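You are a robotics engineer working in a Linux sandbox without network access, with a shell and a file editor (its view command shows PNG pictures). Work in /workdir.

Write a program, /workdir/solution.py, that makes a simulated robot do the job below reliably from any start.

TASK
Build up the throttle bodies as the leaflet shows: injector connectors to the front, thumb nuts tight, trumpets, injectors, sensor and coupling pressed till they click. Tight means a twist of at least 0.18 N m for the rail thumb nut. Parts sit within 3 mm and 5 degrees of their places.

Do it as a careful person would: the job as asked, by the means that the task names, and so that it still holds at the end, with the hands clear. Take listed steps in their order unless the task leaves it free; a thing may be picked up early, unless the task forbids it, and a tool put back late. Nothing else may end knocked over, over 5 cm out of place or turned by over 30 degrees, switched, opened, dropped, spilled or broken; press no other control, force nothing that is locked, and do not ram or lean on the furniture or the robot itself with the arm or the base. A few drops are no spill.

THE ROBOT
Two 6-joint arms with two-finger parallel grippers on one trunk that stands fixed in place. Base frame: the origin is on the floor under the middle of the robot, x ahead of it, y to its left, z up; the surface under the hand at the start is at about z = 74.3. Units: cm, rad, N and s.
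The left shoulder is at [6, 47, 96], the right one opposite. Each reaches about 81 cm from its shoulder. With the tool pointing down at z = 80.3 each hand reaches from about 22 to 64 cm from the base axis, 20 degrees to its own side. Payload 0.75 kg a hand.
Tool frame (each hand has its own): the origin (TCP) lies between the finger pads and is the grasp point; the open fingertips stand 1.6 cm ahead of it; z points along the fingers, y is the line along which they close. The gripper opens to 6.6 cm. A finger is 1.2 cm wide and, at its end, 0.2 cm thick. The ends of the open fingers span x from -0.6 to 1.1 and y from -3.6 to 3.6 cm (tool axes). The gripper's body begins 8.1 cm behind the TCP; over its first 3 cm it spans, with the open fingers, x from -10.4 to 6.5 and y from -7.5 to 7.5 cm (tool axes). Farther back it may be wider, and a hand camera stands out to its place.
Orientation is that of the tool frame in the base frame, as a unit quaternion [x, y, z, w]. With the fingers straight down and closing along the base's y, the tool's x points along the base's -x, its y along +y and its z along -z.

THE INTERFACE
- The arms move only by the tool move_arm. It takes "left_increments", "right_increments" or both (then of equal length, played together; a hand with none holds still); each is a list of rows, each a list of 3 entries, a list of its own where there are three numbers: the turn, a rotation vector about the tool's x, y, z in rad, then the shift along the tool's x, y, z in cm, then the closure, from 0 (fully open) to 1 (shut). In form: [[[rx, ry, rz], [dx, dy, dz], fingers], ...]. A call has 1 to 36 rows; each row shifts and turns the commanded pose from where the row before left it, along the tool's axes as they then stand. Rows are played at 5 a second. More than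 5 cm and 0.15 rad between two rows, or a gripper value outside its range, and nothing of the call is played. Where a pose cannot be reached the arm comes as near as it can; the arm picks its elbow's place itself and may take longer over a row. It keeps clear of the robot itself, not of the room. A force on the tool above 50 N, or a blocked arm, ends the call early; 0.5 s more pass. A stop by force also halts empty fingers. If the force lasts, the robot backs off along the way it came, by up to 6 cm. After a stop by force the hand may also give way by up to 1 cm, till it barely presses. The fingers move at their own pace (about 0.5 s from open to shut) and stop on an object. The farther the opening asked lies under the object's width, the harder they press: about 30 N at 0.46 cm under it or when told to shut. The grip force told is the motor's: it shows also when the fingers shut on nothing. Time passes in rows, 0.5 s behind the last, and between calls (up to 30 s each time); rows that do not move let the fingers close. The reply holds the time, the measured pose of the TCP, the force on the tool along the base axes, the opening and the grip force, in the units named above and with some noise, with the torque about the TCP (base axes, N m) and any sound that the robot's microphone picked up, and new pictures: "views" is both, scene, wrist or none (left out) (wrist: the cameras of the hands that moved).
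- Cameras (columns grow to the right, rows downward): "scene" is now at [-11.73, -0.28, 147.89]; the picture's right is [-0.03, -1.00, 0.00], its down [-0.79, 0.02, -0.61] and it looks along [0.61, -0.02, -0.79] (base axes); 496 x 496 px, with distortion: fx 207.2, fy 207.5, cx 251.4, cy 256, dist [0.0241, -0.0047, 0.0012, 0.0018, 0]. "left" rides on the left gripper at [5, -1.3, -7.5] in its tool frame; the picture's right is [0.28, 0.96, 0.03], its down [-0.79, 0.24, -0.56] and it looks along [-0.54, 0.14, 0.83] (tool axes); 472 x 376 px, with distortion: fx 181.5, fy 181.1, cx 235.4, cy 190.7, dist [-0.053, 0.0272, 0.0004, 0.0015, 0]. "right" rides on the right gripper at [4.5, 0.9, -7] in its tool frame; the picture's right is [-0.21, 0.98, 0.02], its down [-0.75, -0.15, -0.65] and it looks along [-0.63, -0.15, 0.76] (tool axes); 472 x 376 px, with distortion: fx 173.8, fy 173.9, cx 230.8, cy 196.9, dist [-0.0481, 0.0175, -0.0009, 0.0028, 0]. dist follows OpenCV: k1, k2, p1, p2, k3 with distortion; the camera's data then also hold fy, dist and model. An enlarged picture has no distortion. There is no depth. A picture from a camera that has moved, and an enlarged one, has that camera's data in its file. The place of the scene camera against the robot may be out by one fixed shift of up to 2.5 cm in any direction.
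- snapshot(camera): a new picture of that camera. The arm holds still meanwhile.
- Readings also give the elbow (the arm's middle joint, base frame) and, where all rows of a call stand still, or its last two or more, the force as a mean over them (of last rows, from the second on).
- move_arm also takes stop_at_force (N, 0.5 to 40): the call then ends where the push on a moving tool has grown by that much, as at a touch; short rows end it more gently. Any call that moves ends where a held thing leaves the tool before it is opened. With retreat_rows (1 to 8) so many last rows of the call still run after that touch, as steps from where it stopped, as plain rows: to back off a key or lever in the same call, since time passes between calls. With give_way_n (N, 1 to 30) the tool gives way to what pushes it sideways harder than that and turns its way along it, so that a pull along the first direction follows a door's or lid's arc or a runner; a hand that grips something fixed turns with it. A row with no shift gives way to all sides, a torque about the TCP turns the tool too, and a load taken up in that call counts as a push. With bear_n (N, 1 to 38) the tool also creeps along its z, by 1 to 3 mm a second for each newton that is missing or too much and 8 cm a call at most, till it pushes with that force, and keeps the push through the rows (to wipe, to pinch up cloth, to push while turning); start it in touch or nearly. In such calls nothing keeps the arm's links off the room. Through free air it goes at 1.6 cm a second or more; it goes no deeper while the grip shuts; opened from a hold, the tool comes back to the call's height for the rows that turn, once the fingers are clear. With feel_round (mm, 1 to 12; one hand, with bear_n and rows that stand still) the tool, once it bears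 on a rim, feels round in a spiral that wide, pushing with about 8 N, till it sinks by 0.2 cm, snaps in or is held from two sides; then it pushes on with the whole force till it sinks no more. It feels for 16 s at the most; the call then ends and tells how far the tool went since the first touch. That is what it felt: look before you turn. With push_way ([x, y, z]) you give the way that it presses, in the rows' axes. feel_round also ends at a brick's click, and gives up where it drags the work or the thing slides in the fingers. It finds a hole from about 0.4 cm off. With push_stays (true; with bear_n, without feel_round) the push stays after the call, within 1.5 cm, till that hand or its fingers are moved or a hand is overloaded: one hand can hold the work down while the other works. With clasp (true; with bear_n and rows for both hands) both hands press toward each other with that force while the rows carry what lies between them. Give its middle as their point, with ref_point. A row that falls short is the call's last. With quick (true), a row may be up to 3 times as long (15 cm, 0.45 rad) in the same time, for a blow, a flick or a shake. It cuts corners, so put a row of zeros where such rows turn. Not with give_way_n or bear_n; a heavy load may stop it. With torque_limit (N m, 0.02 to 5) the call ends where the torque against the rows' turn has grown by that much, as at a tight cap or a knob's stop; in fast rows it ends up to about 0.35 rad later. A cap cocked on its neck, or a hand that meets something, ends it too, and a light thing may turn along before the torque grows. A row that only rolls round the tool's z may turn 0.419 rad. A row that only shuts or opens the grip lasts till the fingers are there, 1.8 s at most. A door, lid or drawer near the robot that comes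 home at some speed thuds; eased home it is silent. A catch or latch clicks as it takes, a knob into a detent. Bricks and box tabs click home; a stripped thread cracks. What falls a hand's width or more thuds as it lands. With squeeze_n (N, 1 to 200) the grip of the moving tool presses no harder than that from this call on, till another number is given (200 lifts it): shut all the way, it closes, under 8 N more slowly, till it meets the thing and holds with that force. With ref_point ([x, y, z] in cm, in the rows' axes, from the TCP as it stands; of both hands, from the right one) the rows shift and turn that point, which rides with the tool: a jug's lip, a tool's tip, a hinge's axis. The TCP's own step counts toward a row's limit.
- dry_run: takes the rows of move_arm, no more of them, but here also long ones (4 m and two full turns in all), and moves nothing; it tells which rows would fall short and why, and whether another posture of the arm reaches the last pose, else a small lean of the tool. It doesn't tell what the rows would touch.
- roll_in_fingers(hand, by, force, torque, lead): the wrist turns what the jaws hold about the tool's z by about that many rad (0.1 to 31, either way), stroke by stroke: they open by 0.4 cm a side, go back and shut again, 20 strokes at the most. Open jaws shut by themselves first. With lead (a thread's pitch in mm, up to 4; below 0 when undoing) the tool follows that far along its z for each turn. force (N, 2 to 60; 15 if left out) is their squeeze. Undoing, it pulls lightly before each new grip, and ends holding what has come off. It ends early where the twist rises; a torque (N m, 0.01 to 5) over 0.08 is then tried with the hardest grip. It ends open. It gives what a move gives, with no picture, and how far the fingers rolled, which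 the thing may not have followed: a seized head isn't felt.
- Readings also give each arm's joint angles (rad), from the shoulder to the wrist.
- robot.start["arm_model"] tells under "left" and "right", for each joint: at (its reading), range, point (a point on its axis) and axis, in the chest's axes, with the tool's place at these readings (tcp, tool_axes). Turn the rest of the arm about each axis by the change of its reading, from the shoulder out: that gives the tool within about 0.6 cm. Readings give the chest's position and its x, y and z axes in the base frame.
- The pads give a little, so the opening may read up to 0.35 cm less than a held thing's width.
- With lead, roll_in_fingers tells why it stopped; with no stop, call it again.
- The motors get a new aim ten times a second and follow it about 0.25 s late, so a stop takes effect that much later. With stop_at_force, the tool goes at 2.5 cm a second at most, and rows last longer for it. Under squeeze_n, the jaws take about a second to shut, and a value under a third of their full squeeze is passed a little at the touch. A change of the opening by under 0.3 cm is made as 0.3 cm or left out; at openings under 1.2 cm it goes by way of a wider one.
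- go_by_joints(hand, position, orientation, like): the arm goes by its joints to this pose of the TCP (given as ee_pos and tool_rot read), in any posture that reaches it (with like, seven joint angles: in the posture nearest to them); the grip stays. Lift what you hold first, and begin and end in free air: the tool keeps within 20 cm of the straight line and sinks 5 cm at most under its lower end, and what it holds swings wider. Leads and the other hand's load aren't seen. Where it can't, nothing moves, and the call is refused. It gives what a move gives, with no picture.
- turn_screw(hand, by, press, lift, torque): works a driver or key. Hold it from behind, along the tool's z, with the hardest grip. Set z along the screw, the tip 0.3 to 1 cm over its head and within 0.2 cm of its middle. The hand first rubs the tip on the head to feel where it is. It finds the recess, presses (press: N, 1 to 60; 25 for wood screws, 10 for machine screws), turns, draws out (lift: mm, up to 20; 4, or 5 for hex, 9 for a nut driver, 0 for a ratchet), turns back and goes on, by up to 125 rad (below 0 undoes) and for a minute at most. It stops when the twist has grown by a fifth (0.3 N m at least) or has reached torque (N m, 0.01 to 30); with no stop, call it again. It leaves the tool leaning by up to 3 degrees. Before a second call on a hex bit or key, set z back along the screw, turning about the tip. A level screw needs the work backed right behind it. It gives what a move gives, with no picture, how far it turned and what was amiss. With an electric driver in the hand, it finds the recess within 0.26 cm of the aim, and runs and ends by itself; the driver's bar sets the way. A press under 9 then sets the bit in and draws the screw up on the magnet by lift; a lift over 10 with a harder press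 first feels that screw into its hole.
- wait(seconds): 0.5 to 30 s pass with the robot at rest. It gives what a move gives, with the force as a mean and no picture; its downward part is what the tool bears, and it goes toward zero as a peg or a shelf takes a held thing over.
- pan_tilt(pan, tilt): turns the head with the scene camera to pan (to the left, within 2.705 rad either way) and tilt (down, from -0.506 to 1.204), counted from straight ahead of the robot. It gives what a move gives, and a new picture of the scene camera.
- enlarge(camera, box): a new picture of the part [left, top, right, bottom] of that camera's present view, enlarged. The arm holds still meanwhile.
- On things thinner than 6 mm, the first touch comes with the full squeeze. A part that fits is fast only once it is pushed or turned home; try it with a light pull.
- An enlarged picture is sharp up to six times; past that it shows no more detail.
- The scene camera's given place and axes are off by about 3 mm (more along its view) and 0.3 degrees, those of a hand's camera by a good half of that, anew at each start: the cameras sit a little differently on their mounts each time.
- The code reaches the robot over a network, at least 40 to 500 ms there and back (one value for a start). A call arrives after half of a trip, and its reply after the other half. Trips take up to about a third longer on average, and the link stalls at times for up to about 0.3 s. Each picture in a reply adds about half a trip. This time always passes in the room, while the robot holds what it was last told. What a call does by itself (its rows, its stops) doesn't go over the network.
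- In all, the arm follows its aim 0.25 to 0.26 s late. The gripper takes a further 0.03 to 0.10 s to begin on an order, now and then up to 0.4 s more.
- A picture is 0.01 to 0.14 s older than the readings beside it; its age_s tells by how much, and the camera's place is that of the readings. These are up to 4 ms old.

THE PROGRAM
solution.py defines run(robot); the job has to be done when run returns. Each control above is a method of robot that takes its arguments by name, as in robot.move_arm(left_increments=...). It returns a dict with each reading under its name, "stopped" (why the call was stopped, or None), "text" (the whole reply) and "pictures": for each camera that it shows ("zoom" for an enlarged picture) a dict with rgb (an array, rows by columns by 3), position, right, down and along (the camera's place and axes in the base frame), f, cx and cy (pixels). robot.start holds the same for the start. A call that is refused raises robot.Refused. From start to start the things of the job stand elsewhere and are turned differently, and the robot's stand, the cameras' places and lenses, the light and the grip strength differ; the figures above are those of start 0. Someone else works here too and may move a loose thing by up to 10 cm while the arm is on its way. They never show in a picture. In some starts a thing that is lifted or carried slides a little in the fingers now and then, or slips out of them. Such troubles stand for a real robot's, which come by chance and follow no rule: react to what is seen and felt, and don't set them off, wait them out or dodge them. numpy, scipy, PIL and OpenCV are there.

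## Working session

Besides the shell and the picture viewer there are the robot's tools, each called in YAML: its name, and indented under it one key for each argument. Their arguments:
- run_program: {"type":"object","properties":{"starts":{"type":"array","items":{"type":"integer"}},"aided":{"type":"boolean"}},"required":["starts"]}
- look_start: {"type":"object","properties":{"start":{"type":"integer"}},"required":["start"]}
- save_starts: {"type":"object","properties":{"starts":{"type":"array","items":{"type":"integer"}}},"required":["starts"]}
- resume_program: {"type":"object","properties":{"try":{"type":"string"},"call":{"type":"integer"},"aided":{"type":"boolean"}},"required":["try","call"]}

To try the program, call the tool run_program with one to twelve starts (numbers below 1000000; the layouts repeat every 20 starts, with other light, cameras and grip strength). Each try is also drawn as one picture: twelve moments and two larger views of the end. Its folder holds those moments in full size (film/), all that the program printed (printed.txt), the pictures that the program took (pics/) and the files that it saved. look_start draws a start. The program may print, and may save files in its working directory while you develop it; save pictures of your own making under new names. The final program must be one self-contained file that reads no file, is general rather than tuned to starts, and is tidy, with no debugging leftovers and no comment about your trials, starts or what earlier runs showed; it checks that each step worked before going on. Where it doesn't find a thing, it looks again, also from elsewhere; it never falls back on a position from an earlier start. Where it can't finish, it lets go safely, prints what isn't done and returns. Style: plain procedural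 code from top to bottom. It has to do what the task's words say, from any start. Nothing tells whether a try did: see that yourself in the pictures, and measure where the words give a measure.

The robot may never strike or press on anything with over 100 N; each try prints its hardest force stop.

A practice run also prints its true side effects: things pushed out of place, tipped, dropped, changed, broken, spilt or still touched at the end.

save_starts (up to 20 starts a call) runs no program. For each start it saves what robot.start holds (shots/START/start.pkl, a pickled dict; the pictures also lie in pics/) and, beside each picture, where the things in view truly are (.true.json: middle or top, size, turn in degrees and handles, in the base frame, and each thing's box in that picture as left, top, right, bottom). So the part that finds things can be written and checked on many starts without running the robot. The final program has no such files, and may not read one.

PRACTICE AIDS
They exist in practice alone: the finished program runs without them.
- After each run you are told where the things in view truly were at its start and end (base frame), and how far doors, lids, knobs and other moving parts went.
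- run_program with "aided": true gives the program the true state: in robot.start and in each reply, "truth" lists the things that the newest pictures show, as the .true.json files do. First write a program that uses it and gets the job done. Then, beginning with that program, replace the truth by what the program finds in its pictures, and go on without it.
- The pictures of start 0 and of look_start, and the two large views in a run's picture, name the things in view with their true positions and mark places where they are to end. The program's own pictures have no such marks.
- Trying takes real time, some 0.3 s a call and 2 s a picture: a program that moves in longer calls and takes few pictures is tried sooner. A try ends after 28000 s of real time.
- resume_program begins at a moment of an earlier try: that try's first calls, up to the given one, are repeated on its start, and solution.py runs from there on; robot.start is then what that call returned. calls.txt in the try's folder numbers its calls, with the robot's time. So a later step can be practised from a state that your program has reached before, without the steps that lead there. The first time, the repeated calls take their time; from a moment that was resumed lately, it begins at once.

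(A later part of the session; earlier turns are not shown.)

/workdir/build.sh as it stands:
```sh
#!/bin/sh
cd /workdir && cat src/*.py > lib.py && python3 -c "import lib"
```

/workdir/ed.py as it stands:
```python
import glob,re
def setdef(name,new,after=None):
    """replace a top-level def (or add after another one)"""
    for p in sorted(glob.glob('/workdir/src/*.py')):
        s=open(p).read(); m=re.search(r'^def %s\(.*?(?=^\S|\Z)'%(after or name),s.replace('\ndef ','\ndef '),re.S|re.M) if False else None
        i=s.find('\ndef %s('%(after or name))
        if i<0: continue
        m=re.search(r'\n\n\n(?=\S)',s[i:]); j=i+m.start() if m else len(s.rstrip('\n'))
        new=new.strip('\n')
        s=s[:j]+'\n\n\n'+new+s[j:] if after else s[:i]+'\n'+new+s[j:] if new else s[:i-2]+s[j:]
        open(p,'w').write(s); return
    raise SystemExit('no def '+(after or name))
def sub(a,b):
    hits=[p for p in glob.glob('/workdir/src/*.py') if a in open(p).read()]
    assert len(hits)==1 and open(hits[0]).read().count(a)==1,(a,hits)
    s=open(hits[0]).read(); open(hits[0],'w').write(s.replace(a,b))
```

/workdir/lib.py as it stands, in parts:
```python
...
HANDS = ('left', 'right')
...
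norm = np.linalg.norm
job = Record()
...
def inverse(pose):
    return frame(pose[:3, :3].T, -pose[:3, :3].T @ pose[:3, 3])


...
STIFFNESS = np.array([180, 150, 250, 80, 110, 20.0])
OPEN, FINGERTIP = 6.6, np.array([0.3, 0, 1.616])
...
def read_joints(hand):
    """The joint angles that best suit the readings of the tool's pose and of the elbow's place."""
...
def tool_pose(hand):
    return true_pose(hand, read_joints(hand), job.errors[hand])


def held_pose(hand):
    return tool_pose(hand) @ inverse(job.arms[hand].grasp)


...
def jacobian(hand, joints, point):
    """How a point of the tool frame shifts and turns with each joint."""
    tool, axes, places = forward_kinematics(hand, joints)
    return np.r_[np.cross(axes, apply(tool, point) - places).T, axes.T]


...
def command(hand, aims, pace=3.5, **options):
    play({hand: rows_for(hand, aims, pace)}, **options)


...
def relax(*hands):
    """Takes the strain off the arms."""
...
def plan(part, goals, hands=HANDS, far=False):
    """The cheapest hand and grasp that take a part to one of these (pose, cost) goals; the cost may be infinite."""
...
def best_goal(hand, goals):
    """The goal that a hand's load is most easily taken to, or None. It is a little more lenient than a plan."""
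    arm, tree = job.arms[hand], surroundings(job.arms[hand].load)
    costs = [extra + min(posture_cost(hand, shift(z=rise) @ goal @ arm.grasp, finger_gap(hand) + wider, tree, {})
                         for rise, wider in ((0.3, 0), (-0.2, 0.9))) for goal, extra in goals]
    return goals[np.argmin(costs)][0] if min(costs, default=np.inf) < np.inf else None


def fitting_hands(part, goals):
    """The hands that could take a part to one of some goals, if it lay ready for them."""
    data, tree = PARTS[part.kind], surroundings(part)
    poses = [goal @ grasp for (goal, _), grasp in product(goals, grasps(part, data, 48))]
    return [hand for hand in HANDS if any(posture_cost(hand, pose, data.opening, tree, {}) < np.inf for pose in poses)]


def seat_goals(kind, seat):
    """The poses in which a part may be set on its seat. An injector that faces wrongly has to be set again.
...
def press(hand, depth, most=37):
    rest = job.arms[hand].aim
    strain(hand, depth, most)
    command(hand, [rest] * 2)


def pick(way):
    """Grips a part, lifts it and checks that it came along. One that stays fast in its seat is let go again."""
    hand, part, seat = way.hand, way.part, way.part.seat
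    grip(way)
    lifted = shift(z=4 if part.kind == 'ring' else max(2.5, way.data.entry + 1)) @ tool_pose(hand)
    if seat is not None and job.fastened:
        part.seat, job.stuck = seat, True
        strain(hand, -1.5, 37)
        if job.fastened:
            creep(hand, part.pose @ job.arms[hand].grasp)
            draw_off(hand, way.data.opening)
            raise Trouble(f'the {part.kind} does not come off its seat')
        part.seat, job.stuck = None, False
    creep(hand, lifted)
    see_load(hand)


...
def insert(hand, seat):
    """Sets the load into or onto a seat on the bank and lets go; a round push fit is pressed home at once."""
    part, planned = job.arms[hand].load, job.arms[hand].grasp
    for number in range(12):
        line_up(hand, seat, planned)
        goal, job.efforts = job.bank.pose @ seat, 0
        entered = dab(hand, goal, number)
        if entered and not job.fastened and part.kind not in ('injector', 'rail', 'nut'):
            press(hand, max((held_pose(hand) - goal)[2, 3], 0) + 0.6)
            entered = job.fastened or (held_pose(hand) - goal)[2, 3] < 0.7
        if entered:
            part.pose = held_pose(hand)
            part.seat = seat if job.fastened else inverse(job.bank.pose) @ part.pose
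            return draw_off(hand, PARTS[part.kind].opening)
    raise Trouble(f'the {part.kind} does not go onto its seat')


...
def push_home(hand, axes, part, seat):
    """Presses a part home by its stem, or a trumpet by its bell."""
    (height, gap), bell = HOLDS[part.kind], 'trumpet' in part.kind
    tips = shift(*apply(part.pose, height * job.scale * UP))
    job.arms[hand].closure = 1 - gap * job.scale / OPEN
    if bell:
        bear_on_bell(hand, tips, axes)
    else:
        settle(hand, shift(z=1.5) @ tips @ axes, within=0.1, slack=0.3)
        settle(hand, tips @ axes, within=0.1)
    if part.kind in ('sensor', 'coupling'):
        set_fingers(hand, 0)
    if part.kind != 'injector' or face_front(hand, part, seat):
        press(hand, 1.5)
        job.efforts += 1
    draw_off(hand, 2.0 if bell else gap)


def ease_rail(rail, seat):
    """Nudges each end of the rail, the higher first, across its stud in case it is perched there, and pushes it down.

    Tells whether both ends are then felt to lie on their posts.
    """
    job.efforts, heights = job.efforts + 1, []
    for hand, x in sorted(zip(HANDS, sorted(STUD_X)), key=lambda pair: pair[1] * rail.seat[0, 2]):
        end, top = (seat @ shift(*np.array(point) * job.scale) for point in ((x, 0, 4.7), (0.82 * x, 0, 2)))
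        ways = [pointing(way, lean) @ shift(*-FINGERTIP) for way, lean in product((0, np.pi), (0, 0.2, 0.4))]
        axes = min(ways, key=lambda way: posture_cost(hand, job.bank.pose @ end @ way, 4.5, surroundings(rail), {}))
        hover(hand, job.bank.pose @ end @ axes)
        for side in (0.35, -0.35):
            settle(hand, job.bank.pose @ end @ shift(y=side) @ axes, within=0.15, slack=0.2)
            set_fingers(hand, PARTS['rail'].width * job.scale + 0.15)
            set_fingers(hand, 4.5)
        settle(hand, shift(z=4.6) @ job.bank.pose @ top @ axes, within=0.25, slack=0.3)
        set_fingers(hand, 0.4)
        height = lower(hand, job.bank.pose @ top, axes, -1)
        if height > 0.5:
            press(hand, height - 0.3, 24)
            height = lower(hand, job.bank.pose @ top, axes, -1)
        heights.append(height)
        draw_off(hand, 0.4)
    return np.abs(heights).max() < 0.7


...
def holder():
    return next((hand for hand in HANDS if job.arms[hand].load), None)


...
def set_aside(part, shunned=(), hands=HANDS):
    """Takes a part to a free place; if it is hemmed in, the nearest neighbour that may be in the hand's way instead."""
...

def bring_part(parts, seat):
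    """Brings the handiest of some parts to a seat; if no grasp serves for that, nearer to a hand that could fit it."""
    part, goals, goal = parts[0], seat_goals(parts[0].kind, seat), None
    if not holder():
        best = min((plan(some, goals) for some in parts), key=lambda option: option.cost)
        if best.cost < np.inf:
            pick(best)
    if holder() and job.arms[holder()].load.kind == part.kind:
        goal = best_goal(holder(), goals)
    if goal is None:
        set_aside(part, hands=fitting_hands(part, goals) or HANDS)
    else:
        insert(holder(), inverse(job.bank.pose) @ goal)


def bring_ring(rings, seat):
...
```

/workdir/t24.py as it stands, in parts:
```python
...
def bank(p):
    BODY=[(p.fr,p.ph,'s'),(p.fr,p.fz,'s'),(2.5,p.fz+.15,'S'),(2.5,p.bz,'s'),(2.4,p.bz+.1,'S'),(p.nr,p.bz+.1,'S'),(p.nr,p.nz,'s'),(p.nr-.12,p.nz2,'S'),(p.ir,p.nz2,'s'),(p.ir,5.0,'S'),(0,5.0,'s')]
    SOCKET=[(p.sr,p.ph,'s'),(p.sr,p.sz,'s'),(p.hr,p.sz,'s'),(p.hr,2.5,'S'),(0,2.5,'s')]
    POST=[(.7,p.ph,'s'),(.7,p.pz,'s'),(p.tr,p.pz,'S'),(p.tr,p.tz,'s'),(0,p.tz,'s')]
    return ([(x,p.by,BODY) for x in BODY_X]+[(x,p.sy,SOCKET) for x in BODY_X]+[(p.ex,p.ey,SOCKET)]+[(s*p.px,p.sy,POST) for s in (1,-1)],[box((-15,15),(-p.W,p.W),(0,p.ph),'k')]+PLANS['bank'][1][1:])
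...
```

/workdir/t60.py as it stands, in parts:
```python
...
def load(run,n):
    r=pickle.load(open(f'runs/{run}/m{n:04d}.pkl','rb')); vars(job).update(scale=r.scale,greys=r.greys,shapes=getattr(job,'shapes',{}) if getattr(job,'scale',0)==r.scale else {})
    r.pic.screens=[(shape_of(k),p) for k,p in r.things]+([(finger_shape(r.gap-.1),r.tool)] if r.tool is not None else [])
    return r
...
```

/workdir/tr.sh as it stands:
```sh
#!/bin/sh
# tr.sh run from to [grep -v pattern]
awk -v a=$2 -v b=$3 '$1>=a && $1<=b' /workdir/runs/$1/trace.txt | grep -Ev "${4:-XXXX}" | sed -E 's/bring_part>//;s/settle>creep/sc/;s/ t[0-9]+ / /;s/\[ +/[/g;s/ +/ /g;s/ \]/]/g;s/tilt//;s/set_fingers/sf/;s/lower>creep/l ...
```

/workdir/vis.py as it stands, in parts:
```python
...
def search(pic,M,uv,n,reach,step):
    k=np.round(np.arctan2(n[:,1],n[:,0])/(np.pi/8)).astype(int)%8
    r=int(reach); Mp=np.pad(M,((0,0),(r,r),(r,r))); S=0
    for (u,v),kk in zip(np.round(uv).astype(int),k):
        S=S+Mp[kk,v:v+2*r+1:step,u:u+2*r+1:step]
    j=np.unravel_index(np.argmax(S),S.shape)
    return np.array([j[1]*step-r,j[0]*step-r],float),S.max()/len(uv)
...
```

```bash
cd /workdir && ./tr.sh 069_start349 407 600 ">sc |see_bank|line_up>|lo [lr]" | cut -c1-125 | awk 'NR<22 || NR>44' | head -44; ./tr.sh 069_start353 380 720 ">sc |see_bank|line_up>|lo [lr]|strain|draw_off|travel" | cut -c1-125 | awk 'NR<50'
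```

```text
407 pick>grip>sf r - p[-6.81 -3.18 6.57] [-0.9 0.2] yaw-159.3 F[0 0 0] gap0.71 g24.2 T-0.07 
408 pick>creep r injector p[-6.67 -3.19 4.46] [-0.4 0.2] yaw-144.1 F[0 0 -4] gap0.71 g24.7 T0.0 
409 SEE see_load r injector [-0.07 0.05 -0.02 1.17 -1.61 -1.7] q 0.8
412 SEE see_load r injector [-0.04 0.08 -0.02 0.52 0.24 -1.38] q 0.74
413 dab>sc r injector p[-6.77 -3.38 4.13] [1.1 -0.2] yaw0.2 F[-4 -9 -1] gap0.71 g24.4 T-0.01 
414 dab>sc r injector p[-6.77 -3.38 4.11] [1.1 -0.2] yaw0.2 F[0 -1 1] gap0.71 g24.3 T-0.03 
415 dab>sc r injector p[-6.72 -3.4 4.06] [1. -0.2] yaw0.4 F[-4 -5 1] gap0.71 g24.3 T-0.02 
416 dab>sc r injector p[-6.7 -3.34 4.06] [1. -0.3] yaw0.2 F[-2 -2 0] gap0.71 g24.1 T0.01 
417 dab>lo r injector p[-6.38 -3.35 3.58] [0.3 0.] yaw0.1 F[-5 -10 0] gap0.71 g24.5 T0.02 
418 dab>lo r injector p[-6.64 -3.29 3.32] [0.7 0.1] yaw-0.1 F[-1 -1 0] gap0.71 g24.2 T0.06 
419 dab>lo r injector p[-6.71 -3.23 3.29] [0.8 -0.] yaw-0.1 F[-4 -6 4] gap0.71 g24.3 T-0.02 
420 dab>lo r injector p[-6.71 -3.23 3.29] [0.8 -0.] yaw-0.1 F[-5 -11 6] gap0.71 g23.9 T-0.04 
421 insert>dab>relax r injector p[-6.65 -3.21 3.28] [0.7 -0.1] yaw-0.1 F[1 0 -1] gap0.71 g24.2 T0.02 
422 SEE see_load r injector [0.08 -0.03 0. 0.18 -0.43 0.03] q 0.7
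425 SEE see_load r injector [-0.03 -0.01 0.05 -0.24 0.08 -0.24] q 0.74
426 dab>sc r injector p[-7.13 -3.42 4.75] [1.7 -0.3] yaw0.2 F[2 3 2] gap0.71 g23.9 T-0.01 
427 dab>sc r injector p[-6.66 -3.44 3.78] [0.3 -0.1] yaw0.2 F[-2 -5 2] gap0.71 g23.7 T-0.04 
428 dab>lo r injector p[-6.64 -3.41 3.68] [0.4 0.1] yaw0.2 F[2 2 2] gap0.71 g24.0 T-0.05 
429 dab>lo r injector p[-6.6 -3.35 3.36] [0.2 0.1] yaw-0.0 F[1 3 6] gap0.71 g23.8 T0.0 
430 dab>lo r injector p[-6.65 -3.33 3.35] [0.3 0.] yaw0.0 F[-5 -8 7] gap0.71 g24.3 T0.0 
431 dab>lo r injector p[-6.73 -3.31 3.35] [0.4 -0.1] yaw0.0 F[-5 -10 10] gap0.71 g24.4 T-0.01 
459 dab>lo r injector p[-6.76 -3.26 3.33] [1.3 -0.] yaw0.1 F[-5 -11 8] gap0.71 g23.9 T0.04 
460 insert>dab>relax r injector p[-6.79 -3.25 3.33] [1.2 0.1] yaw-0.0 F[5 7 0] gap0.71 g24.9 T0.0 
461 SEE see_load r injector [0.01 0.01 -0.01 -1. 0.19 -1.89] q 0.72
464 SEE see_load r injector [-0.03 -0.05 -0.01 0.04 0.01 1.59] q 0.77
465 dab>sc r injector p[-6.33 -3.51 4.25] [0.6 -0.] yaw0.5 F[0 1 2] gap0.71 g24.1 T0.04 
466 dab>sc r injector p[-6.57 -3.39 4.02] [1.1 -0.1] yaw0.0 F[2 2 3] gap0.71 g24.4 T-0.01 
467 dab>lo r injector p[-6.62 -3.43 3.69] [1. -0.2] yaw-0.0 F[0 0 3] gap0.71 g24.1 T0.02 
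468 dab>lo r injector p[-6.67 -3.42 3.4] [1.2 -0.1] yaw-0.0 F[2 2 3] gap0.71 g23.8 T-0.02 
469 dab>lo r injector p[-6.65 -3.42 3.32] [1. -0.3] yaw-0.0 F[-4 -8 5] gap0.71 g24.7 T0.01 
470 dab>lo r injector p[-6.66 -3.42 3.32] [1. -0.4] yaw0.1 F[-2 -2 8] gap0.71 g24.3 T-0.03 
471 insert>dab>relax r injector p[-6.63 -3.41 3.31] [0.9 -0.4] yaw0.1 F[1 2 0] gap0.71 g24.6 T0.02 
472 SEE see_load r injector [0.02 0.07 0.03 0.36 -0.17 -3.25] q 0.7
475 SEE see_load r injector [0.03 0. -0.14 -0.92 -0.11 1.17] q 0.77
476 dab>sc r injector p[-6.59 -3.24 4.65] [0.2 -0.2] yaw0.4 F[-6 -11 0] gap0.71 g24.6 T0.04 
477 dab>sc r injector p[-6.76 -3.16 4.21] [0.8 0.3] yaw0.0 F[-4 -6 1] gap0.71 g24.0 T0.01 
478 dab>sc r injector p[-6.47 -3.13 3.9] [-0.1 0.5] yaw0.1 F[-6 -13 -1] gap0.71 g24.2 T-0.03 
479 dab>sc r injector p[-6.51 -3.11 3.83] [0. 0.4] yaw-0.0 F[-5 -11 -1] gap0.71 g23.8 T-0.05 
480 dab>sc r injector p[-6.56 -3.13 3.82] [-0.1 -0.1] yaw-0.0 F[-2 -4 1] gap0.71 g24.4 T0.0 
481 dab>lo r injector p[-6.51 -3.3 3.55] [-0.5 0.3] yaw0.3 F[-5 -11 -1] gap0.71 g24.6 T0.0 
482 dab>lo r injector p[-6.76 -3.23 3.3] [0.2 0.4] yaw0.1 F[0 -3 1] gap0.71 g24.3 T0.06 
483 dab>lo r injector p[-6.76 -3.29 3.19] [0. 0.4] yaw0.1 F[-2 -2 3] gap0.71 g24.3 T0.01 
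484 dab>lo r injector p[-6.75 -3.26 3.19] [0. 0.3] yaw0.1 F[-3 -3 6] gap0.71 g24.5 T-0.01 
485 insert>dab>relax r injector p[-6.7 -3.22 3.19] [-0.1 0.2] yaw0.3 F[1 2 -1] gap0.71 g24.5 T0.03 
380 grip>sc l - p[-14.2 26.5 4.33] [13. 18.7] yaw-126.1 F[-10 7 2] gap2.41 g0.0 T-0.03 
381 grip>sc l - p[-14.16 26.74 4.34] [12.9 19.1] yaw-125.5 F[-12 8 3] gap2.41 g0.1 T-0.04 
382 pick>grip>sf l - p[-13.94 26.87 4.59] [13.1 19.8] yaw-125.6 F[-3 1 5] gap0.67 g33.0 T-0.03 
383 pick>creep l injector p[-14.28 26.5 2.49] [0.2 -0.6] yaw-5.7 F[4 -4 -5] gap0.67 g32.3 T0.03 
384 SEE see_load l injector [0. -0.01 0.11 1.45 3.79 -3.59] q 0.75
387 SEE see_load l injector [0.01 0.08 -0.09 -0.22 1.62 1.97] q 0.77
390 SEE see_load l injector [0.02 -0. 0.02 -0.02 0.02 0.13] q 0.77
391 dab>sc l injector p[-7.18 -3.18 3.92] [0.4 -0.2] yaw89.9 F[-3 12 1] gap0.67 g33.4 T0.01 
392 dab>sc l injector p[-6.8 -3.18 4.14] [-0.3 -0.2] yaw90.1 F[-1 2 -4] gap0.67 g32.6 T0.02 
393 dab>sc l injector p[-6.67 -3.13 4.07] [-0.6 -0.3] yaw90.0 F[-2 5 2] gap0.67 g33.0 T0.06 
394 dab>sc l injector p[-6.77 -3.19 3.85] [-0.4 0.] yaw89.8 F[-4 8 0] gap0.67 g32.8 T-0.06 
395 dab>sc l injector p[-6.78 -3.12 3.84] [-0.4 -0.1] yaw89.8 F[-1 0 1] gap0.67 g33.1 T0.0 
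396 dab>sc l injector p[-6.89 -3.09 3.84] [-0.1 -0.1] yaw89.7 F[1 -3 1] gap0.67 g33.1 T-0.02 
397 dab>lo l injector p[-6.98 -3.17 3.6] [-0.1 0.2] yaw90.2 F[-1 3 3] gap0.7 g32.4 T-0.09 
398 dab>lo l injector p[-7.1 -3.14 3.31] [0.4 -0.] yaw90.1 F[-1 0 2] gap0.7 g32.9 T0.06 
399 dab>lo l injector p[-7.06 -3.09 2.99] [0.4 -0.1] yaw90.1 F[0 0 3] gap0.7 g32.8 T0.02 
400 dab>lo l injector p[-6.96 -3.11 2.7] [0.1 0.2] yaw90.1 F[0 1 3] gap0.7 g32.6 T0.05 
401 insert>dab>relax l injector p[-7. -3.07 2.7] [0.2 0.2] yaw90.0 F[0 -2 -2] gap0.7 g32.9 T0.03 
402 SEE see_load l injector [-0. 0.04 -0.02 1.21 -0.24 1.46] q 0.78
408 SEE inspect l injector [0.04 -0.03 -1.37 -1.89 0.21 -1.3] q 0.76
408 SITS injector [-6.81 -3.09 2.43] [-0.4 0.2] 90.1
414 grip>sc r - p[-6.64 -2.99 9.61] [-7.3 -4.9] yaw45.5 F[0 -1 2] gap2.41 g0.1 T0.04 
415 grip>sc r - p[-6.82 -3.06 7.9] [-6.9 -4.9] yaw45.2 F[1 -1 4] gap2.41 g0.0 T0.05 
416 grip>sc r - p[-6.93 -3.09 6.84] [-6.8 -4.9] yaw45.2 F[2 2 3] gap2.41 g0.1 T0.02 
417 pick>grip>sf r - p[-6.86 -3.25 6.54] [-6.4 -5.3] yaw45.0 F[-1 -3 2] gap0.78 g4.6 T0.0 
418 pick>grip>sf r - p[-6.85 -3.25 6.55] [-6.4 -5.3] yaw45.0 F[-2 -6 1] gap0.7 g24.8 T0.01 
419 pick>creep r injector p[-6.87 -3.11 4.72] [0.4 -0.] yaw90.3 F[4 7 -3] gap0.7 g25.2 T-0.01 
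420 SEE see_load r injector [-0.05 0.22 -0.24 5.16 -3.74 2.78] q 0.71
423 SEE see_load r injector [-0. 0.05 -0.02 0.55 0.56 -1.8] q 0.77
424 dab>sc r injector p[-6.35 -3.49 3.86] [0.7 -0.1] yaw0.2 F[-1 -3 2] gap0.7 g25.3 T-0.05 
425 dab>sc r injector p[-6.55 -3.33 3.84] [1.2 -0.5] yaw0.6 F[0 -2 2] gap0.7 g24.6 T-0.03 
426 dab>lo r injector p[-6.63 -3.28 3.57] [1.2 -0.8] yaw0.6 F[0 -1 3] gap0.7 g24.7 T-0.02 
427 dab>lo r injector p[-6.52 -3.39 3.19] [0.8 -0.4] yaw0.6 F[-1 -4 3] gap0.7 g24.8 T0.0 
428 dab>lo r injector p[-6.62 -3.31 3.18] [1. -0.6] yaw0.5 F[-2 -4 6] gap0.7 g24.4 T0.07 
429 dab>lo r injector p[-6.89 -3.12 3.17] [1.7 -0.9] yaw0.3 F[2 0 9] gap0.7 g25.0 T0.08 
430 insert>dab>relax r injector p[-6.87 -3.08 3.17] [1.6 -1.] yaw0.2 F[-1 -1 1] gap0.7 g25.4 T-0.02 
431 SEE see_load r injector [-0.18 -0.16 0.07 -3.16 3.76 3.26] q 0.75
434 SEE see_load r injector [0.02 0.03 -0.06 0.4 0.56 -0.3] q 0.79
435 dab>sc r injector p[-6.61 -3.36 3.97] [1.2 -0.2] yaw0.4 F[1 -1 2] gap0.7 g24.5 T0.0 
436 dab>lo r injector p[-6.5 -3.45 3.45] [0.7 -0.4] yaw0.8 F[-1 -4 1] gap0.7 g24.8 T-0.01 
437 dab>lo r injector p[-6.59 -3.56 3.18] [0.8 -0.2] yaw0.6 F[0 -1 3] gap0.7 g24.7 T0.02 
438 dab>lo r injector p[-6.84 -3.36 3.18] [1.4 -0.7] yaw0.4 F[0 -1 5] gap0.7 g24.2 T-0.02 
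439 dab>lo r injector p[-6.88 -3.31 3.18] [1.5 -0.7] yaw0.4 F[1 0 8] gap0.7 g24.2 T-0.01 
440 insert>dab>relax r injector p[-6.79 -3.2 3.16] [1.3 -0.6] yaw0.6 F[-1 -4 -1] gap0.7 g24.2 T-0.02 
441 SEE see_load r injector [-0.16 -0.08 0.13 -0.95 3.02 2.86] q 0.76
444 SEE see_load r injector [-0.03 -0.01 -0.04 -0.12 0.34 -0.18] q 0.78
445 dab>sc r injector p[-6.45 -3.4 4.1] [0.7 -0.4] yaw0.3 F[1 1 3] gap0.7 g24.8 T-0.06 
446 dab>lo r injector p[-6.52 -3.35 3.73] [0.8 -0.5] yaw0.3 F[0 1 2] gap0.7 g25.4 T-0.03 
447 dab>lo r injector p[-6.56 -3.38 3.41] [0.9 -0.4] yaw0.5 F[1 1 3] gap0.7 g24.5 T-0.03 
```

```bash
cd /workdir && cat > e1.py <<'E'
from ed import *
setdef('press','')
sub("""            press(hand, max((held_pose(hand) - goal)[2, 3], 0) + 0.6)
""","""            strain(hand, max((held_pose(hand) - goal)[2, 3], 0) + 0.6)
""")
sub("""        press(hand, 1.5)""","""        strain(hand, 1.5)""")
sub("""            press(hand, height - 0.3, 24)""","""            strain(hand, height - 0.3, 24)""")
sub("""strain(hand, -1.5, 37)""","""strain(hand, -1.5)""")
setdef('strain','''
def strain(hand, depth, most=37):
    """Pushes straight down, harder and harder, until something clicks or the hand has sunk by the depth; then eases.

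    With a depth below zero it pulls up until something pops off.
    """
    rest, start = job.arms[hand].aim, tool_pose(hand)[2, 3]
    give = np.sign(depth) * jacobian(hand, read_joints(hand), FINGERTIP)[2] / 100 / STIFFNESS
    for force in range(3, 60, 3):
        gone = (start - tool_pose(hand)[2, 3]) / depth
        if job.fastened == (depth > 0) or norm(job.reply[hand + '_contact_force']) > most or gone > 1:
            break
        command(hand, [rest - force * give] * 3)
    relax(hand)
''')
setdef('bring_part','''
def bring_part(parts, seat):
    """Brings the handiest of some parts to a seat; if no grasp serves for that, nearer to a hand that could fit it."""
    part = parts[0]
    if not holder():
        best = min((plan(some, seat_goals(part.kind, seat)) for some in parts), key=lambda option: option.cost)
        if best.cost < np.inf:
            pick(best)
    goals, hand = seat_goals(part.kind, seat), holder()
    goal = best_goal(hand, goals) if hand and job.arms[hand].load.kind == part.kind else None
    if goal is None:
        set_aside(part, hands=fitting_hands(part, goals) or HANDS)
    else:
        insert(hand, inverse(job.bank.pose) @ goal)
''')
E
python3 e1.py && ./build.sh; awk 'length>120' lib.py; grep -n "press(" lib.py; ./tr.sh 069_start352 637 652 | cut -c1-125; ./tr.sh 069_start355 655 668 | cut -c1-125; grep MARK runs/069_start360/trace.txt | tr '\n' ' '
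```

```text
638 survey>park>travel l - p[-64.95 6.79 24.4] [0.2 1.1] yaw-70.0 F[1 0 4] gap3.78 g0.0 T0.0 
641 SEE bank_in s bank [0.61 0.76 0.01 -0.02 -0. -0.16] q 0.73
642 pick>grip>travel l - p[-25.77 22.49 5.26] [19.3 18.5] yaw-134.7 F[3 -1 3] gap4.49 g0.0 T-0.04 
643 SEE see_loose l nut [-0.65 0.12 0.06 0.64 0.17 -0.1] q 0.75
644 grip>sc l - p[-25.24 22.32 3.02] [19.8 17.9] yaw-134.6 F[-3 2 3] gap3.78 g0.1 T-0.13 
645 grip>sc l - p[-24.99 22.25 3.01] [19.9 18.1] yaw-135.2 F[3 -1 -3] gap3.78 g0.0 T-0.08 
646 grip>sc l - p[-24.56 22.59 1.98] [20.2 19.6] yaw-135.3 F[-4 3 3] gap3.78 g0.0 T-0.08 
647 grip>sc l - p[-24.48 22.89 0.28] [20.6 20.5] yaw-135.4 F[-5 3 4] gap3.78 g0.0 T-0.18 
648 grip>sc l - p[-24.24 23.03 0.39] [20.8 21.] yaw-135.1 F[0 0 -4] gap3.78 g0.1 T0.07 
649 pick>grip>sf l - p[-24.18 23.02 0.4] [20.9 21.] yaw-134.9 F[1 -1 -4] gap0.0 g24.3 T0.05 
649 PRINT Trying again: the fingers missed the nut
650 recover>relax l - p[-24.14 23.02 0.43] [21.1 21.] yaw-135.0 F[-1 1 -1] gap0.0 g24.1 T0.0 
651 recover>sf l - p[-24.18 23.02 0.42] [20.9 20.9] yaw-135.2 F[-1 1 0] gap0.0 g24.3 T0.02 
652 recover>glide l - p[-24.01 22.83 8.13] [21.1 20.7] yaw-135.5 F[-1 0 -5] gap0.0 g23.9 T0.08 
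655 EVENT move_arm {'stopped in row 4 (right hand)': 'the torque grew by the amount asked; the commanded pose is now the meas
655 tighten>roll r - p[10.75 -2.52 9.44] [-1.2 1.1] yaw81.7 F[5 3 0] gap2.18 g33.0 T-0.18 
656 tighten>roll r - p[10.78 -2.51 9.45] [-1.1 1.2] yaw80.4 F[1 -2 0] gap2.15 g33.0 T-0.05 
657 tighten>roll r - p[10.83 -2.47 9.44] [-1.2 1.2] yaw77.8 F[2 -2 0] gap2.11 g32.6 T0.02 
658 tighten>roll r - p[10.87 -2.43 9.41] [-1.2 1.4] yaw75.0 F[5 1 0] gap2.08 g33.2 T-0.01 
659 tighten>roll r - p[10.91 -2.41 9.41] [-1.1 1.4] yaw72.6 F[4 -1 0] gap2.05 g33.3 T0.15 
660 EVENT move_arm {'stopped in row 3 (right hand)': 'the held thing left the tool; the commanded pose is now the measured on
660 tighten>roll r - p[10.96 -2.42 9.44] [-1.2 0.8] yaw69.2 F[3 -3 0] gap0.0 g22.6 T0.01 
660 PRINT Trying again: a move was stopped: stopped in row 3 (right hand): the held thing left the tool; the commanded pose i
662 recover>relax r - p[10.99 -2.42 9.43] [-1.2 0.8] yaw69.0 F[0 -1 -5] gap0.0 g22.7 T-0.02 
663 recover>sf r - p[10.99 -2.42 9.43] [-1.2 0.8] yaw69.0 F[0 -1 -4] gap0.0 g22.2 T-0.04 
664 recover>glide r - p[10.76 -2.29 16.92] [-2. 1.8] yaw69.0 F[1 0 -5] gap0.0 g23.2 T0.01 
667 survey>park>travel r - p[55.74 5.99 25.54] [-0.7 0.2] yaw-111.7 F[2 0 3] gap0.0 g22.3 T0.0 
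55 MARK -2 197 MARK -1 230 MARK 0 296 MARK 1 355 MARK 2 446 MARK 3 504 MARK 4 603 MARK 5 691 MARK 6 757 MARK 7 792 MARK 8 831 MARK 9 868 MARK 10 1066 MARK 11 1129 MARK 12 1266 MARK 13 
```

```bash
cd /workdir && ./tr.sh 069_start355 668 712 "EVENT|>sc " | cut -c1-125 | tail -22; ./tr.sh 069_start360 890 1066 "EVENT|>sc |>lo |draw_off|see_bank|travel|SEE insp" | awk '/strain/{l=$0; next} {if(l)print l; l=""; print}' | cut -c1-125 | head -50
```

```text
691 pick>grip>travel l - p[-30.81 1.72 5.69] [5.1 4.7] yaw-134.4 F[1 0 3] gap4.49 g0.1 T0.0 
692 SEE see_loose l coupling [-0.37 0.1 0.05 -0.2 0.03 -0.02] q 0.86
693 grip>sc l - p[-30.67 1.68 3.59] [4.7 4.3] yaw-134.8 F[-1 0 4] gap3.0 g0.1 T-0.02 
694 grip>sc l - p[-30.48 1.84 2.12] [5. 4.8] yaw-134.5 F[-1 1 4] gap3.0 g0.1 T-0.07 
695 grip>sc l - p[-30.55 1.96 0.86] [5.2 4.6] yaw-134.3 F[-1 -1 3] gap3.0 g0.0 T-0.02 
696 pick>grip>sf l - p[-30.48 2.02 0.87] [5.4 4.8] yaw-134.4 F[0 -1 3] gap1.55 g32.5 T-0.01 
697 pick>creep l coupling p[-30.63 1.79 2.25] [-0.2 0.1] yaw90.4 F[2 -2 -6] gap1.55 g33.0 T0.02 
698 SEE see_load l coupling [0.06 0.02 0.03 -0.09 -0.23 -0.1] q 0.77
699 insert>line_up>travel l coupling p[-0.25 -3.3 11.03] [-0.8 0.] yaw60.5 F[0 0 2] gap1.55 g33.2 T0.0 
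700 SEE see_bank l bank [-0.03 -0.01 0.11 0.03 -0.14 -0.03] q 0.68
701 SEE see_load l coupling [0.05 -0.04 -0.04 -0.25 -0.12 -0.05] q 0.77
702 dab>sc l coupling p[-0.09 -3.04 9.63] [0.6 0.4] yaw60.0 F[-3 8 0] gap1.55 g33.4 T0.06 
703 dab>sc l coupling p[-0.09 -3.12 9.6] [0.8 -0.] yaw59.8 F[2 -5 -4] gap1.55 g33.4 T0.02 
704 dab>sc l coupling p[-0.02 -3.22 10.01] [0.3 -0.1] yaw59.9 F[5 -12 -2] gap1.55 g33.5 T0.0 
705 dab>lo l coupling p[-0.06 -3.31 9.7] [0.3 0.7] yaw59.9 F[-4 7 1] gap1.55 g33.0 T0.01 
706 dab>lo l coupling p[-0.03 -3.1 9.34] [0.6 0.3] yaw59.8 F[-3 10 1] gap1.55 g33.3 T0.0 
707 dab>lo l coupling p[0.08 -3.03 9.19] [0.2 0.1] yaw59.8 F[-2 7 3] gap1.55 g32.8 T-0.04 
708 dab>lo l coupling p[0.12 -3.01 9.07] [0.3 -0.] yaw60.2 F[-2 6 2] gap1.55 g32.7 T0.0 
709 dab>lo l coupling p[0.15 -3.02 8.97] [0.4 0.] yaw60.2 F[-1 2 4] gap1.55 g33.5 T-0.03 
710 dab>lo l coupling p[0.13 -3.02 8.87] [0.5 -0.1] yaw60.0 F[-1 5 6] gap1.55 g33.1 T0.04 
711 dab>lo l coupling p[0.14 -3.03 8.83] [0.5 0.4] yaw59.9 F[0 2 8] gap1.55 g33.1 T-0.03 
712 insert>dab>relax l coupling p[0.15 -3.02 8.96] [0.5 0.5] yaw60.0 F[-2 8 -4] gap1.55 g33.0 T0.03 
890 grip>sc r - p[18.52 22.04 5.77] [-3.4 6.3] yaw-59.3 F[3 0 4] gap6.59 g0.1 T-0.01 
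891 grip>sc r - p[18.38 22.05 4.32] [-3.9 6.2] yaw-59.7 F[-2 -1 3] gap6.59 g0.1 T0.03 
892 grip>sc r - p[18.28 22.29 2.79] [-3.1 7.] yaw-59.8 F[1 1 3] gap6.59 g0.1 T-0.01 
893 pick>grip>sf r - p[18.15 22.4 2.74] [-3.5 7.4] yaw-59.7 F[2 1 6] gap5.44 g32.6 T0.09 
894 pick>creep r short trumpet p[18.51 21.91 2.14] [-0.4 0.8] yaw90.3 F[8 4 -3] gap5.44 g32.5 T0.03 
895 SEE see_load r short trumpet [0.03 0.15 0.09 0. -0.45 0.27] q 0.73
898 SEE see_load r short trumpet [-0.01 -0. 0.01 0.13 -0.14 0.06] q 0.76
899 dab>sc r short trumpet p[-7.4 2.19 8.44] [0.6 -0.3] yaw119.9 F[2 1 2] gap5.44 g31.8 T0.0 
900 dab>lo r short trumpet p[-7.39 2.12 7.93] [0.4 -0.] yaw120.1 F[0 -2 1] gap5.44 g32.3 T-0.04 
901 dab>lo r short trumpet p[-7.41 2.09 7.64] [0.1 -0.] yaw120.0 F[-2 -3 2] gap5.44 g32.4 T0.0 
902 dab>lo r short trumpet p[-7.47 2.13 7.32] [0.1 -0.3] yaw120.0 F[2 2 1] gap5.44 g32.9 T-0.01 
903 dab>lo r short trumpet p[-7.52 2.19 7.12] [0.3 -0.1] yaw120.0 F[2 3 4] gap5.44 g32.4 T-0.03 
904 dab>lo r short trumpet p[-7.51 2.19 7.11] [0.3 -0.1] yaw120.0 F[-4 -6 4] gap5.44 g32.4 T0.01 
905 dab>lo r short trumpet p[-7.59 2.24 7.09] [0.5 -0.3] yaw120.1 F[2 5 11] gap5.44 g32.2 T0.0 
906 insert>dab>relax r short trumpet p[-7.49 2.17 7.15] [0.2 -0.1] yaw119.9 F[-4 -7 -3] gap5.44 g32.8 T0.0 
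907 SEE see_load r short trumpet [-0.01 -0.01 0.02 -0.65 0.73 -0.39] q 0.62
913 insert>press>strain r short trumpet p[-6.74 1.77 4.92] [-2.4 1.8] yaw119.6 F[2 2 12] gap4.7 g32.0 T0.04 
914 insert>press r short trumpet p[-6.95 1.84 5.7] [-1.7 1.6] yaw119.6 F[1 2 -3] gap4.7 g32.6 T-0.01 
923 SITS short trumpet [-7.46 2.15 7.3] [-0.1 0.9] 119.0
924 bear_on_bell>sc l - p[-7.86 1.97 11.46] [1.1 1.] yaw-150.6 F[-3 5 1] gap4.14 g0.1 T0.01 
925 bear_on_bell>sc l - p[-7.45 2.25 11.48] [2.1 1.8] yaw-150.6 F[3 -5 -1] gap4.14 g0.0 T-0.03 
926 bear_on_bell>lo l - p[-7.39 2.13 11.07] [2. 1.7] yaw-150.7 F[-2 2 1] gap4.14 g0.2 T-0.01 
927 bear_on_bell>lo l - p[-7.41 2.14 10.92] [1.9 1.5] yaw-150.8 F[-5 7 3] gap4.14 g0.0 T0.04 
928 bear_on_bell>lo l - p[-7.41 2.23 10.9] [2. 1.7] yaw-151.0 F[-3 4 5] gap4.14 g0.4 T0.02 
929 bear_on_bell>lo l - p[-7.38 2.21 10.85] [1.9 1.6] yaw-150.7 F[-5 5 8] gap4.14 g0.7 T-0.07 
930 push_home>bear_on_bell>relax l - p[-7.39 2.25 10.91] [1.9 1.6] yaw-150.6 F[3 -5 5] gap4.14 g0.3 T-0.03 
939 push_home>press>strain l - p[-7.27 1.91 10.63] [2.1 1.1] yaw-150.7 F[3 -7 37] gap4.11 g0.1 T-0.08 
940 push_home>press l - p[-7.4 1.98 10.84] [1.9 0.9] yaw-150.7 F[-1 2 2] gap4.14 g0.1 T0.02 
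946 SITS short trumpet [-7.46 2.2 7.26] [-0. 0.9] 119.0
947 bear_on_bell>sc l - p[-7.76 1.99 11.32] [0.3 0.3] yaw-151.1 F[-2 2 2] gap4.14 g0.0 T0.0 
948 bear_on_bell>sc l - p[-7.55 2.13 11.33] [0.8 0.7] yaw-151.2 F[4 -7 -2] gap4.14 g0.1 T0.0 
949 bear_on_bell>sc l - p[-7.51 2.18 11.68] [1. 1.] yaw-151.1 F[3 -5 -3] gap4.14 g0.0 T0.0 
950 bear_on_bell>lo l - p[-7.46 2.33 10.98] [1. 0.8] yaw-150.8 F[-6 9 0] gap4.14 g0.1 T-0.02 
951 bear_on_bell>lo l - p[-7.49 2.32 10.82] [1. 0.9] yaw-150.9 F[-6 10 0] gap4.14 g0.1 T0.0 
952 bear_on_bell>lo l - p[-7.43 2.38 10.82] [1.2 1.] yaw-150.9 F[0 0 4] gap4.14 g0.0 T0.0 
953 bear_on_bell>lo l - p[-7.42 2.42 10.79] [0.8 1.3] yaw-150.9 F[-4 7 5] gap4.11 g0.1 T-0.04 
954 push_home>bear_on_bell>relax l - p[-7.54 2.39 10.85] [0.4 1.2] yaw-151.0 F[-4 6 -2] gap4.14 g0.1 T-0.03 
965 push_home>press>strain l - p[-7.65 2.56 10.49] [-0.1 1.9] yaw-151.1 F[4 -7 43] gap4.0 g0.1 T-0.08 
966 push_home>press l - p[-7.53 2.58 10.78] [0.6 1.2] yaw-150.8 F[-5 6 -1] gap4.14 g0.1 T0.0 
972 SITS short trumpet [-7.44 2.14 7.31] [-0.3 1.2] 119.1
973 bear_on_bell>sc l - p[-7.87 1.92 11.49] [0.2 0.3] yaw-150.6 F[-4 6 1] gap4.14 g0.0 T0.01 
974 bear_on_bell>sc l - p[-7.4 2.26 11.52] [1.6 0.9] yaw-151.0 F[7 -9 -1] gap4.14 g0.1 T0.05 
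975 bear_on_bell>lo l - p[-7.51 2.19 11.31] [1.5 0.8] yaw-151.2 F[-2 2 1] gap4.14 g0.0 T0.0 
976 bear_on_bell>lo l - p[-7.58 2.28 10.84] [0.6 1.3] yaw-150.8 F[-2 5 2] gap4.14 g0.1 T0.02 
977 bear_on_bell>lo l - p[-7.5 2.34 10.83] [0.7 1.2] yaw-150.7 F[-6 9 3] gap4.14 g0.4 T-0.05 
978 bear_on_bell>lo l - p[-7.36 2.46 10.82] [1.4 1.4] yaw-151.1 F[-5 9 8] gap4.14 g1.3 T-0.01 
979 push_home>bear_on_bell>relax l - p[-7.39 2.49 10.85] [1.2 1.2] yaw-151.2 F[3 -5 3] gap4.14 g0.3 T0.01 
980 bear_on_bell>sc l - p[-7.52 2.15 11.17] [0.7 0.9] yaw-150.7 F[4 -7 -2] gap4.14 g0.1 T-0.03 
981 bear_on_bell>sc l - p[-7.54 1.91 11.72] [0.9 0.4] yaw-150.9 F[2 -4 -3] gap4.14 g0.0 T-0.02 
982 bear_on_bell>sc l - p[-7.58 1.99 11.77] [0.6 0.9] yaw-151.0 F[1 -1 -3] gap4.14 g0.2 T-0.01 
```

```bash
cd /workdir && ./tr.sh 069_start355 668 686 "EVENT|>sc " | cut -c1-125 | tail -14; cat > t107.py <<'E'
# bell pushes: offset of the tips in tool axes against the trumpet, at the end of the push
import glob,re,sys,numpy as np
g=lambda l,k:np.array([float(x) for x in re.search(k+r'\[(.*?)\]',l)[1].split()])
for run in sys.argv[1:]:
  for f in sorted(glob.glob(f'runs/{run}_*/trace.txt')):
    on=False; P=[]
    for l in open(f):
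        on=on or 'MARK 10' in l
        if not on or 'EVENT' in l: continue
        if 'SITS' in l: S=np.array([float(x) for x in re.search(r'\[(.*?)\]',l)[1].split()]); kind=l.split()[2]; T=re.findall(r'\[(.*?)\]',l)[1]
        if re.search('push_home>(press|strain)',l): P.append(l)
        elif P:
            ok=any('snap' in p for p in P); Q=[p for p in P if 'snap' not in p]; 
            if Q:
                e=max(Q,key=lambda p:g(p,'F')[2]); yaw=np.radians(float(re.search(r'yaw(\S+)',e)[1])); R=np.array([[np.cos(yaw),np.sin(yaw)],[np.sin(yaw),-np.cos(yaw)]])
                print(f[5:17],e.split()[0],e.split()[3],kind[0],'x%+.0f'%S[0],'z%.2f'%S[2],'o0',(R@(g(P[0],' p')-S)[:2]).round(2),'o1',(R@(g(e,' p')-S)[:2]).round(2),'F',g(e,'F'),re.search(r'gap\S+',P[0])[0],re.search(r'gap\S+',e)[0],'OK' if ok else '--')
            P=[]
E
python3 t107.py 063 069 | sed -E 's/\[ +/[/g;s/ +/ /g;s/_start//'
```

```text
673 SEE inspect r nut [-0.04 -0.06 -1.49 -0.35 -0.31 0.04] q 0.57
673 SITS nut [10.84 -3.15 8.36] [-1. -1.] 89.3
674 tighten r - p[10.77 -2.94 12.57] [-2.4 1.3] yaw114.0 F[1 -1 2] gap3.76 g0.1 T0.01 
675 tighten>sc r - p[10.61 -2.95 11.37] [-1.7 1.1] yaw114.3 F[0 0 3] gap3.76 g0.0 T-0.06 
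676 tighten>sc r - p[10.73 -2.97 9.16] [-0.3 0.2] yaw114.7 F[-2 -2 3] gap3.76 g0.1 T-0.02 
677 tighten>sc r - p[10.66 -2.87 9.] [-0.5 0.2] yaw114.2 F[1 2 2] gap3.76 g0.1 T0.04 
678 tighten>sf r - p[10.68 -2.86 9.] [-0.5 0.2] yaw114.2 F[0 0 1] gap2.31 g33.2 T0.11 
679 tighten>roll r - p[10.73 -2.84 8.99] [-0.5 0.2] yaw101.4 F[0 1 1] gap2.28 g32.4 T-0.27 
680 tighten>roll r - p[10.73 -2.84 8.99] [-0.5 0.2] yaw101.4 F[0 -1 1] gap2.28 g33.3 T0.34 
681 tighten>roll r - p[10.74 -2.84 9.] [-0.4 0.3] yaw99.2 F[0 -1 0] gap2.28 g32.7 T0.46 
682 tighten>roll r - p[10.74 -2.84 9.] [-0.4 0.3] yaw99.1 F[0 0 0] gap2.28 g32.8 T0.02 
683 tighten>sf r - p[10.74 -2.84 9.] [-0.4 0.3] yaw99.1 F[0 0 0] gap3.76 g0.2 T0.0 
684 tighten>glide r - p[10.4 -2.74 13.43] [-1.5 0.3] yaw100.6 F[-1 0 -4] gap3.76 g0.1 T0.03 
685 MARK 6
063314 944 l s x-8 z7.33 o0 [-0.24 -0.03] o1 [-0.29 -0.04] F [1. -2. 17.] gap4.13 gap4.09 OK
063314 1020 r l x+0 z6.93 o0 [-0.16 -0.24] o1 [-0.04 -0.45] F [0. -1. 21.] gap4.17 gap4.09 OK
063314 1103 r s x+7 z6.89 o0 [-0.08 0.41] o1 [0.14 1.06] F [-3. 0. 37.] gap4.09 gap3.95 --
063314 1156 r s x+7 z6.90 o0 [-0.11 -0.3 ] o1 [0.03 -0.71] F [3. 0. 43.] gap4.09 gap4.03 --
063314 1179 r s x+7 z6.92 o0 [-0.18 0.07] o1 [-0.05 0.24] F [3. 3. 37.] gap4.09 gap3.99 --
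063314 1203 r s x+7 z6.92 o0 [-0.12 0.01] o1 [-0.01 -0.17] F [4. 4. 27.] gap4.17 gap4.03 OK
063317 981 l s x-7 z7.24 o0 [-0.08 0.27] o1 [0.54 0.34] F [2. -1. 4.] gap4.01 gap4.01 --
063317 1057 l s x-7 z7.17 o0 [0.1 -0.06] o1 [0.15 -0.02] F [-2. 6. 24.] gap4.01 gap4.01 OK
063317 1129 r l x+0 z7.26 o0 [-0.3 -0.25] o1 [-0.28 -0.56] F [2. 1. 37.] gap3.98 gap3.85 --
063317 1150 r l x+0 z7.15 o0 [-0.29 -0.15] o1 [-0.31 -0.39] F [1. 0. 23.] gap3.98 gap3.89 OK
063317 1281 r s x+7 z7.01 o0 [-0.11 0.49] o1 [-0.05 0.77] F [3. 8. 39.] gap4.05 gap3.91 --
063317 1328 r s x+7 z7.16 o0 [-0.02 0.1 ] o1 [-0.03 -0.26] F [3. 4. 41.] gap4.07 gap3.91 --
063317 1361 r s x+7 z6.86 o0 [0.02 0.09] o1 [-0.1 0.07] F [4. 6. 23.] gap4.07 gap4.07 OK
063340 916 l s x-7 z7.28 o0 [-0.15 0.09] o1 [-0.15 0.37] F [-2. 5. 24.] gap4.1 gap4.07 OK
063340 985 r l x+0 z7.32 o0 [-0.34 -0.06] o1 [-0.21 -0.06] F [2. 2. 25.] gap4.18 gap4.18 OK
063340 1053 r s x+7 z7.40 o0 [-0.01 -0.06] o1 [0.08 -0.09] F [3. 4. 27.] gap4.1 gap4.0 OK
063343 1001 l s x-7 z7.17 o0 [-0.12 -0.3 ] o1 [0.01 -0.57] F [3. -9. 42.] gap4.03 gap3.91 --
063343 1029 l s x-7 z6.85 o0 [-0.07 -0. ] o1 [-0.05 -0.04] F [2. -5. 26.] gap3.91 gap3.84 OK
063343 1111 r l x-0 z6.76 o0 [-0.02 -0.27] o1 [0.04 -0.74] F [5. 5. 35.] gap3.99 gap3.95 --
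063343 1135 r l x+0 z6.70 o0 [-0.24 0.08] o1 [-0.07 0.42] F [5. 9. 37.] gap3.99 gap3.88 --
063343 1158 r l x+0 z6.77 o0 [-0.23 -0.14] o1 [-0.04 -0.3 ] F [3. 2. 19.] gap3.99 gap3.88 OK
063343 1223 r s x+7 z7.26 o0 [-0.27 -0.04] o1 [-0.12 -0.02] F [2. 3. 18.] gap4.07 gap4.03 OK
063347 1162 r s x+7 z6.84 o0 [-0.31 -0.3 ] o1 [-0.22 -0.47] F [5. 5. 39.] gap3.96 gap3.86 --
063347 1186 r s x+7 z7.27 o0 [-0.24 -0.05] o1 [-0.06 -0.02] F [2. 2. 19.] gap3.96 gap3.91 OK
063348 967 l s x-7 z6.99 o0 [-0.16 -0.1 ] o1 [-0.16 -0.35] F [0. -4. 39.] gap3.95 gap3.84 --
063348 1002 l s x-7 z6.98 o0 [-0.16 -0.09] o1 [-0.17 -0.28] F [2. -6. 35.] gap3.95 gap3.89 --
063348 1023 l s x-7 z7.01 o0 [0.01 -0.05] o1 [0.16 -0.02] F [-5. 7. 21.] gap3.95 gap3.92 OK
063348 1086 r l x-0 z6.80 o0 [-0.2 0.1] o1 [-0.22 0.23] F [0. 4. 10.] gap3.98 gap3.92 OK
063348 1146 r s x+7 z6.63 o0 [-0.33 -0.05] o1 [-0.08 -0.04] F [2. 2. 26.] gap3.86 gap3.67 OK
069350 944 l s x-7 z7.02 o0 [-0.14 0.08] o1 [-0.02 0.08] F [3. -6. 18.] gap3.91 gap3.82 OK
069350 1051 r s x+7 z6.89 o0 [-0.34 -0.32] o1 [-0.31 -0.36] F [0. -1. 16.] gap3.96 gap3.95 OK
069352 1094 l s x-7 z6.94 o0 [-0.09 0.14] o1 [-0.04 0.42] F [0. 1. 40.] gap3.93 gap3.82 --
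069352 1119 l s x-7 z6.91 o0 [-0.21 -0.01] o1 [-0.38 -0.12] F [6. -11. 41.] gap3.97 gap3.78 --
069352 1141 l s x-7 z6.94 o0 [-0.16 0.1 ] o1 [-0.12 0.29] F [-4. 8. 22.] gap3.97 gap3.89 OK
069352 1210 r l x+0 z6.97 o0 [-0.18 0.26] o1 [-0.02 0.71] F [1. 4. 39.] gap4.01 gap3.89 --
069352 1257 r l x+0 z6.99 o0 [-0.1 0.27] o1 [-0.03 0.78] F [-2. -1. 41.] gap3.99 gap3.93 --
069352 1283 r l x+0 z7.01 o0 [-0.06 0.07] o1 [0.09 0.1 ] F [2. 4. 21.] gap4.01 gap3.99 OK
069358 960 r s x+8 z7.12 o0 [-0.23 -0.24] o1 [-0.24 -0.35] F [0. -3. 38.] gap4.19 gap4.16 --
069358 981 r s x+8 z7.19 o0 [-0.46 -0.24] o1 [-0.41 -0.31] F [2. 1. 19.] gap4.16 gap4.12 OK
069360 939 l s x-7 z7.30 o0 [-0.13 -0. ] o1 [-0.05 -0.3 ] F [3. -7. 37.] gap4.14 gap4.11 --
069360 965 l s x-7 z7.26 o0 [-0.13 0.22] o1 [-0.01 0.41] F [4. -7. 43.] gap4.14 gap4.0 --
069360 1014 l s x-7 z7.31 o0 [0.09 -0.22] o1 [0.11 -0.61] F [0. -4. 44.] gap4.14 gap4.0 --
069360 1040 l s x-7 z7.28 o0 [-0.12 -0.05] o1 [-0.1 -0.58] F [-1. -2. 41.] gap4.18 gap4.11 --
069360 1061 l s x-7 z7.29 o0 [0.02 0.15] o1 [0.06 0.27] F [2. -1. 18.] gap4.22 gap4.11 OK
069360 1124 r l x+0 z7.40 o0 [-0.45 0.03] o1 [-0.37 0.05] F [1. 1. 26.] gap4.22 gap4.18 OK
069360 1215 r s x+7 z7.20 o0 [0. -0.4] o1 [0.02 -0.55] F [5. 3. 39.] gap4.14 gap4.11 --
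069360 1261 r s x+7 z7.27 o0 [-0.08 -0.26] o1 [-0.05 -0.35] F [2. 2. 23.] gap4.11 gap4.03 OK
```

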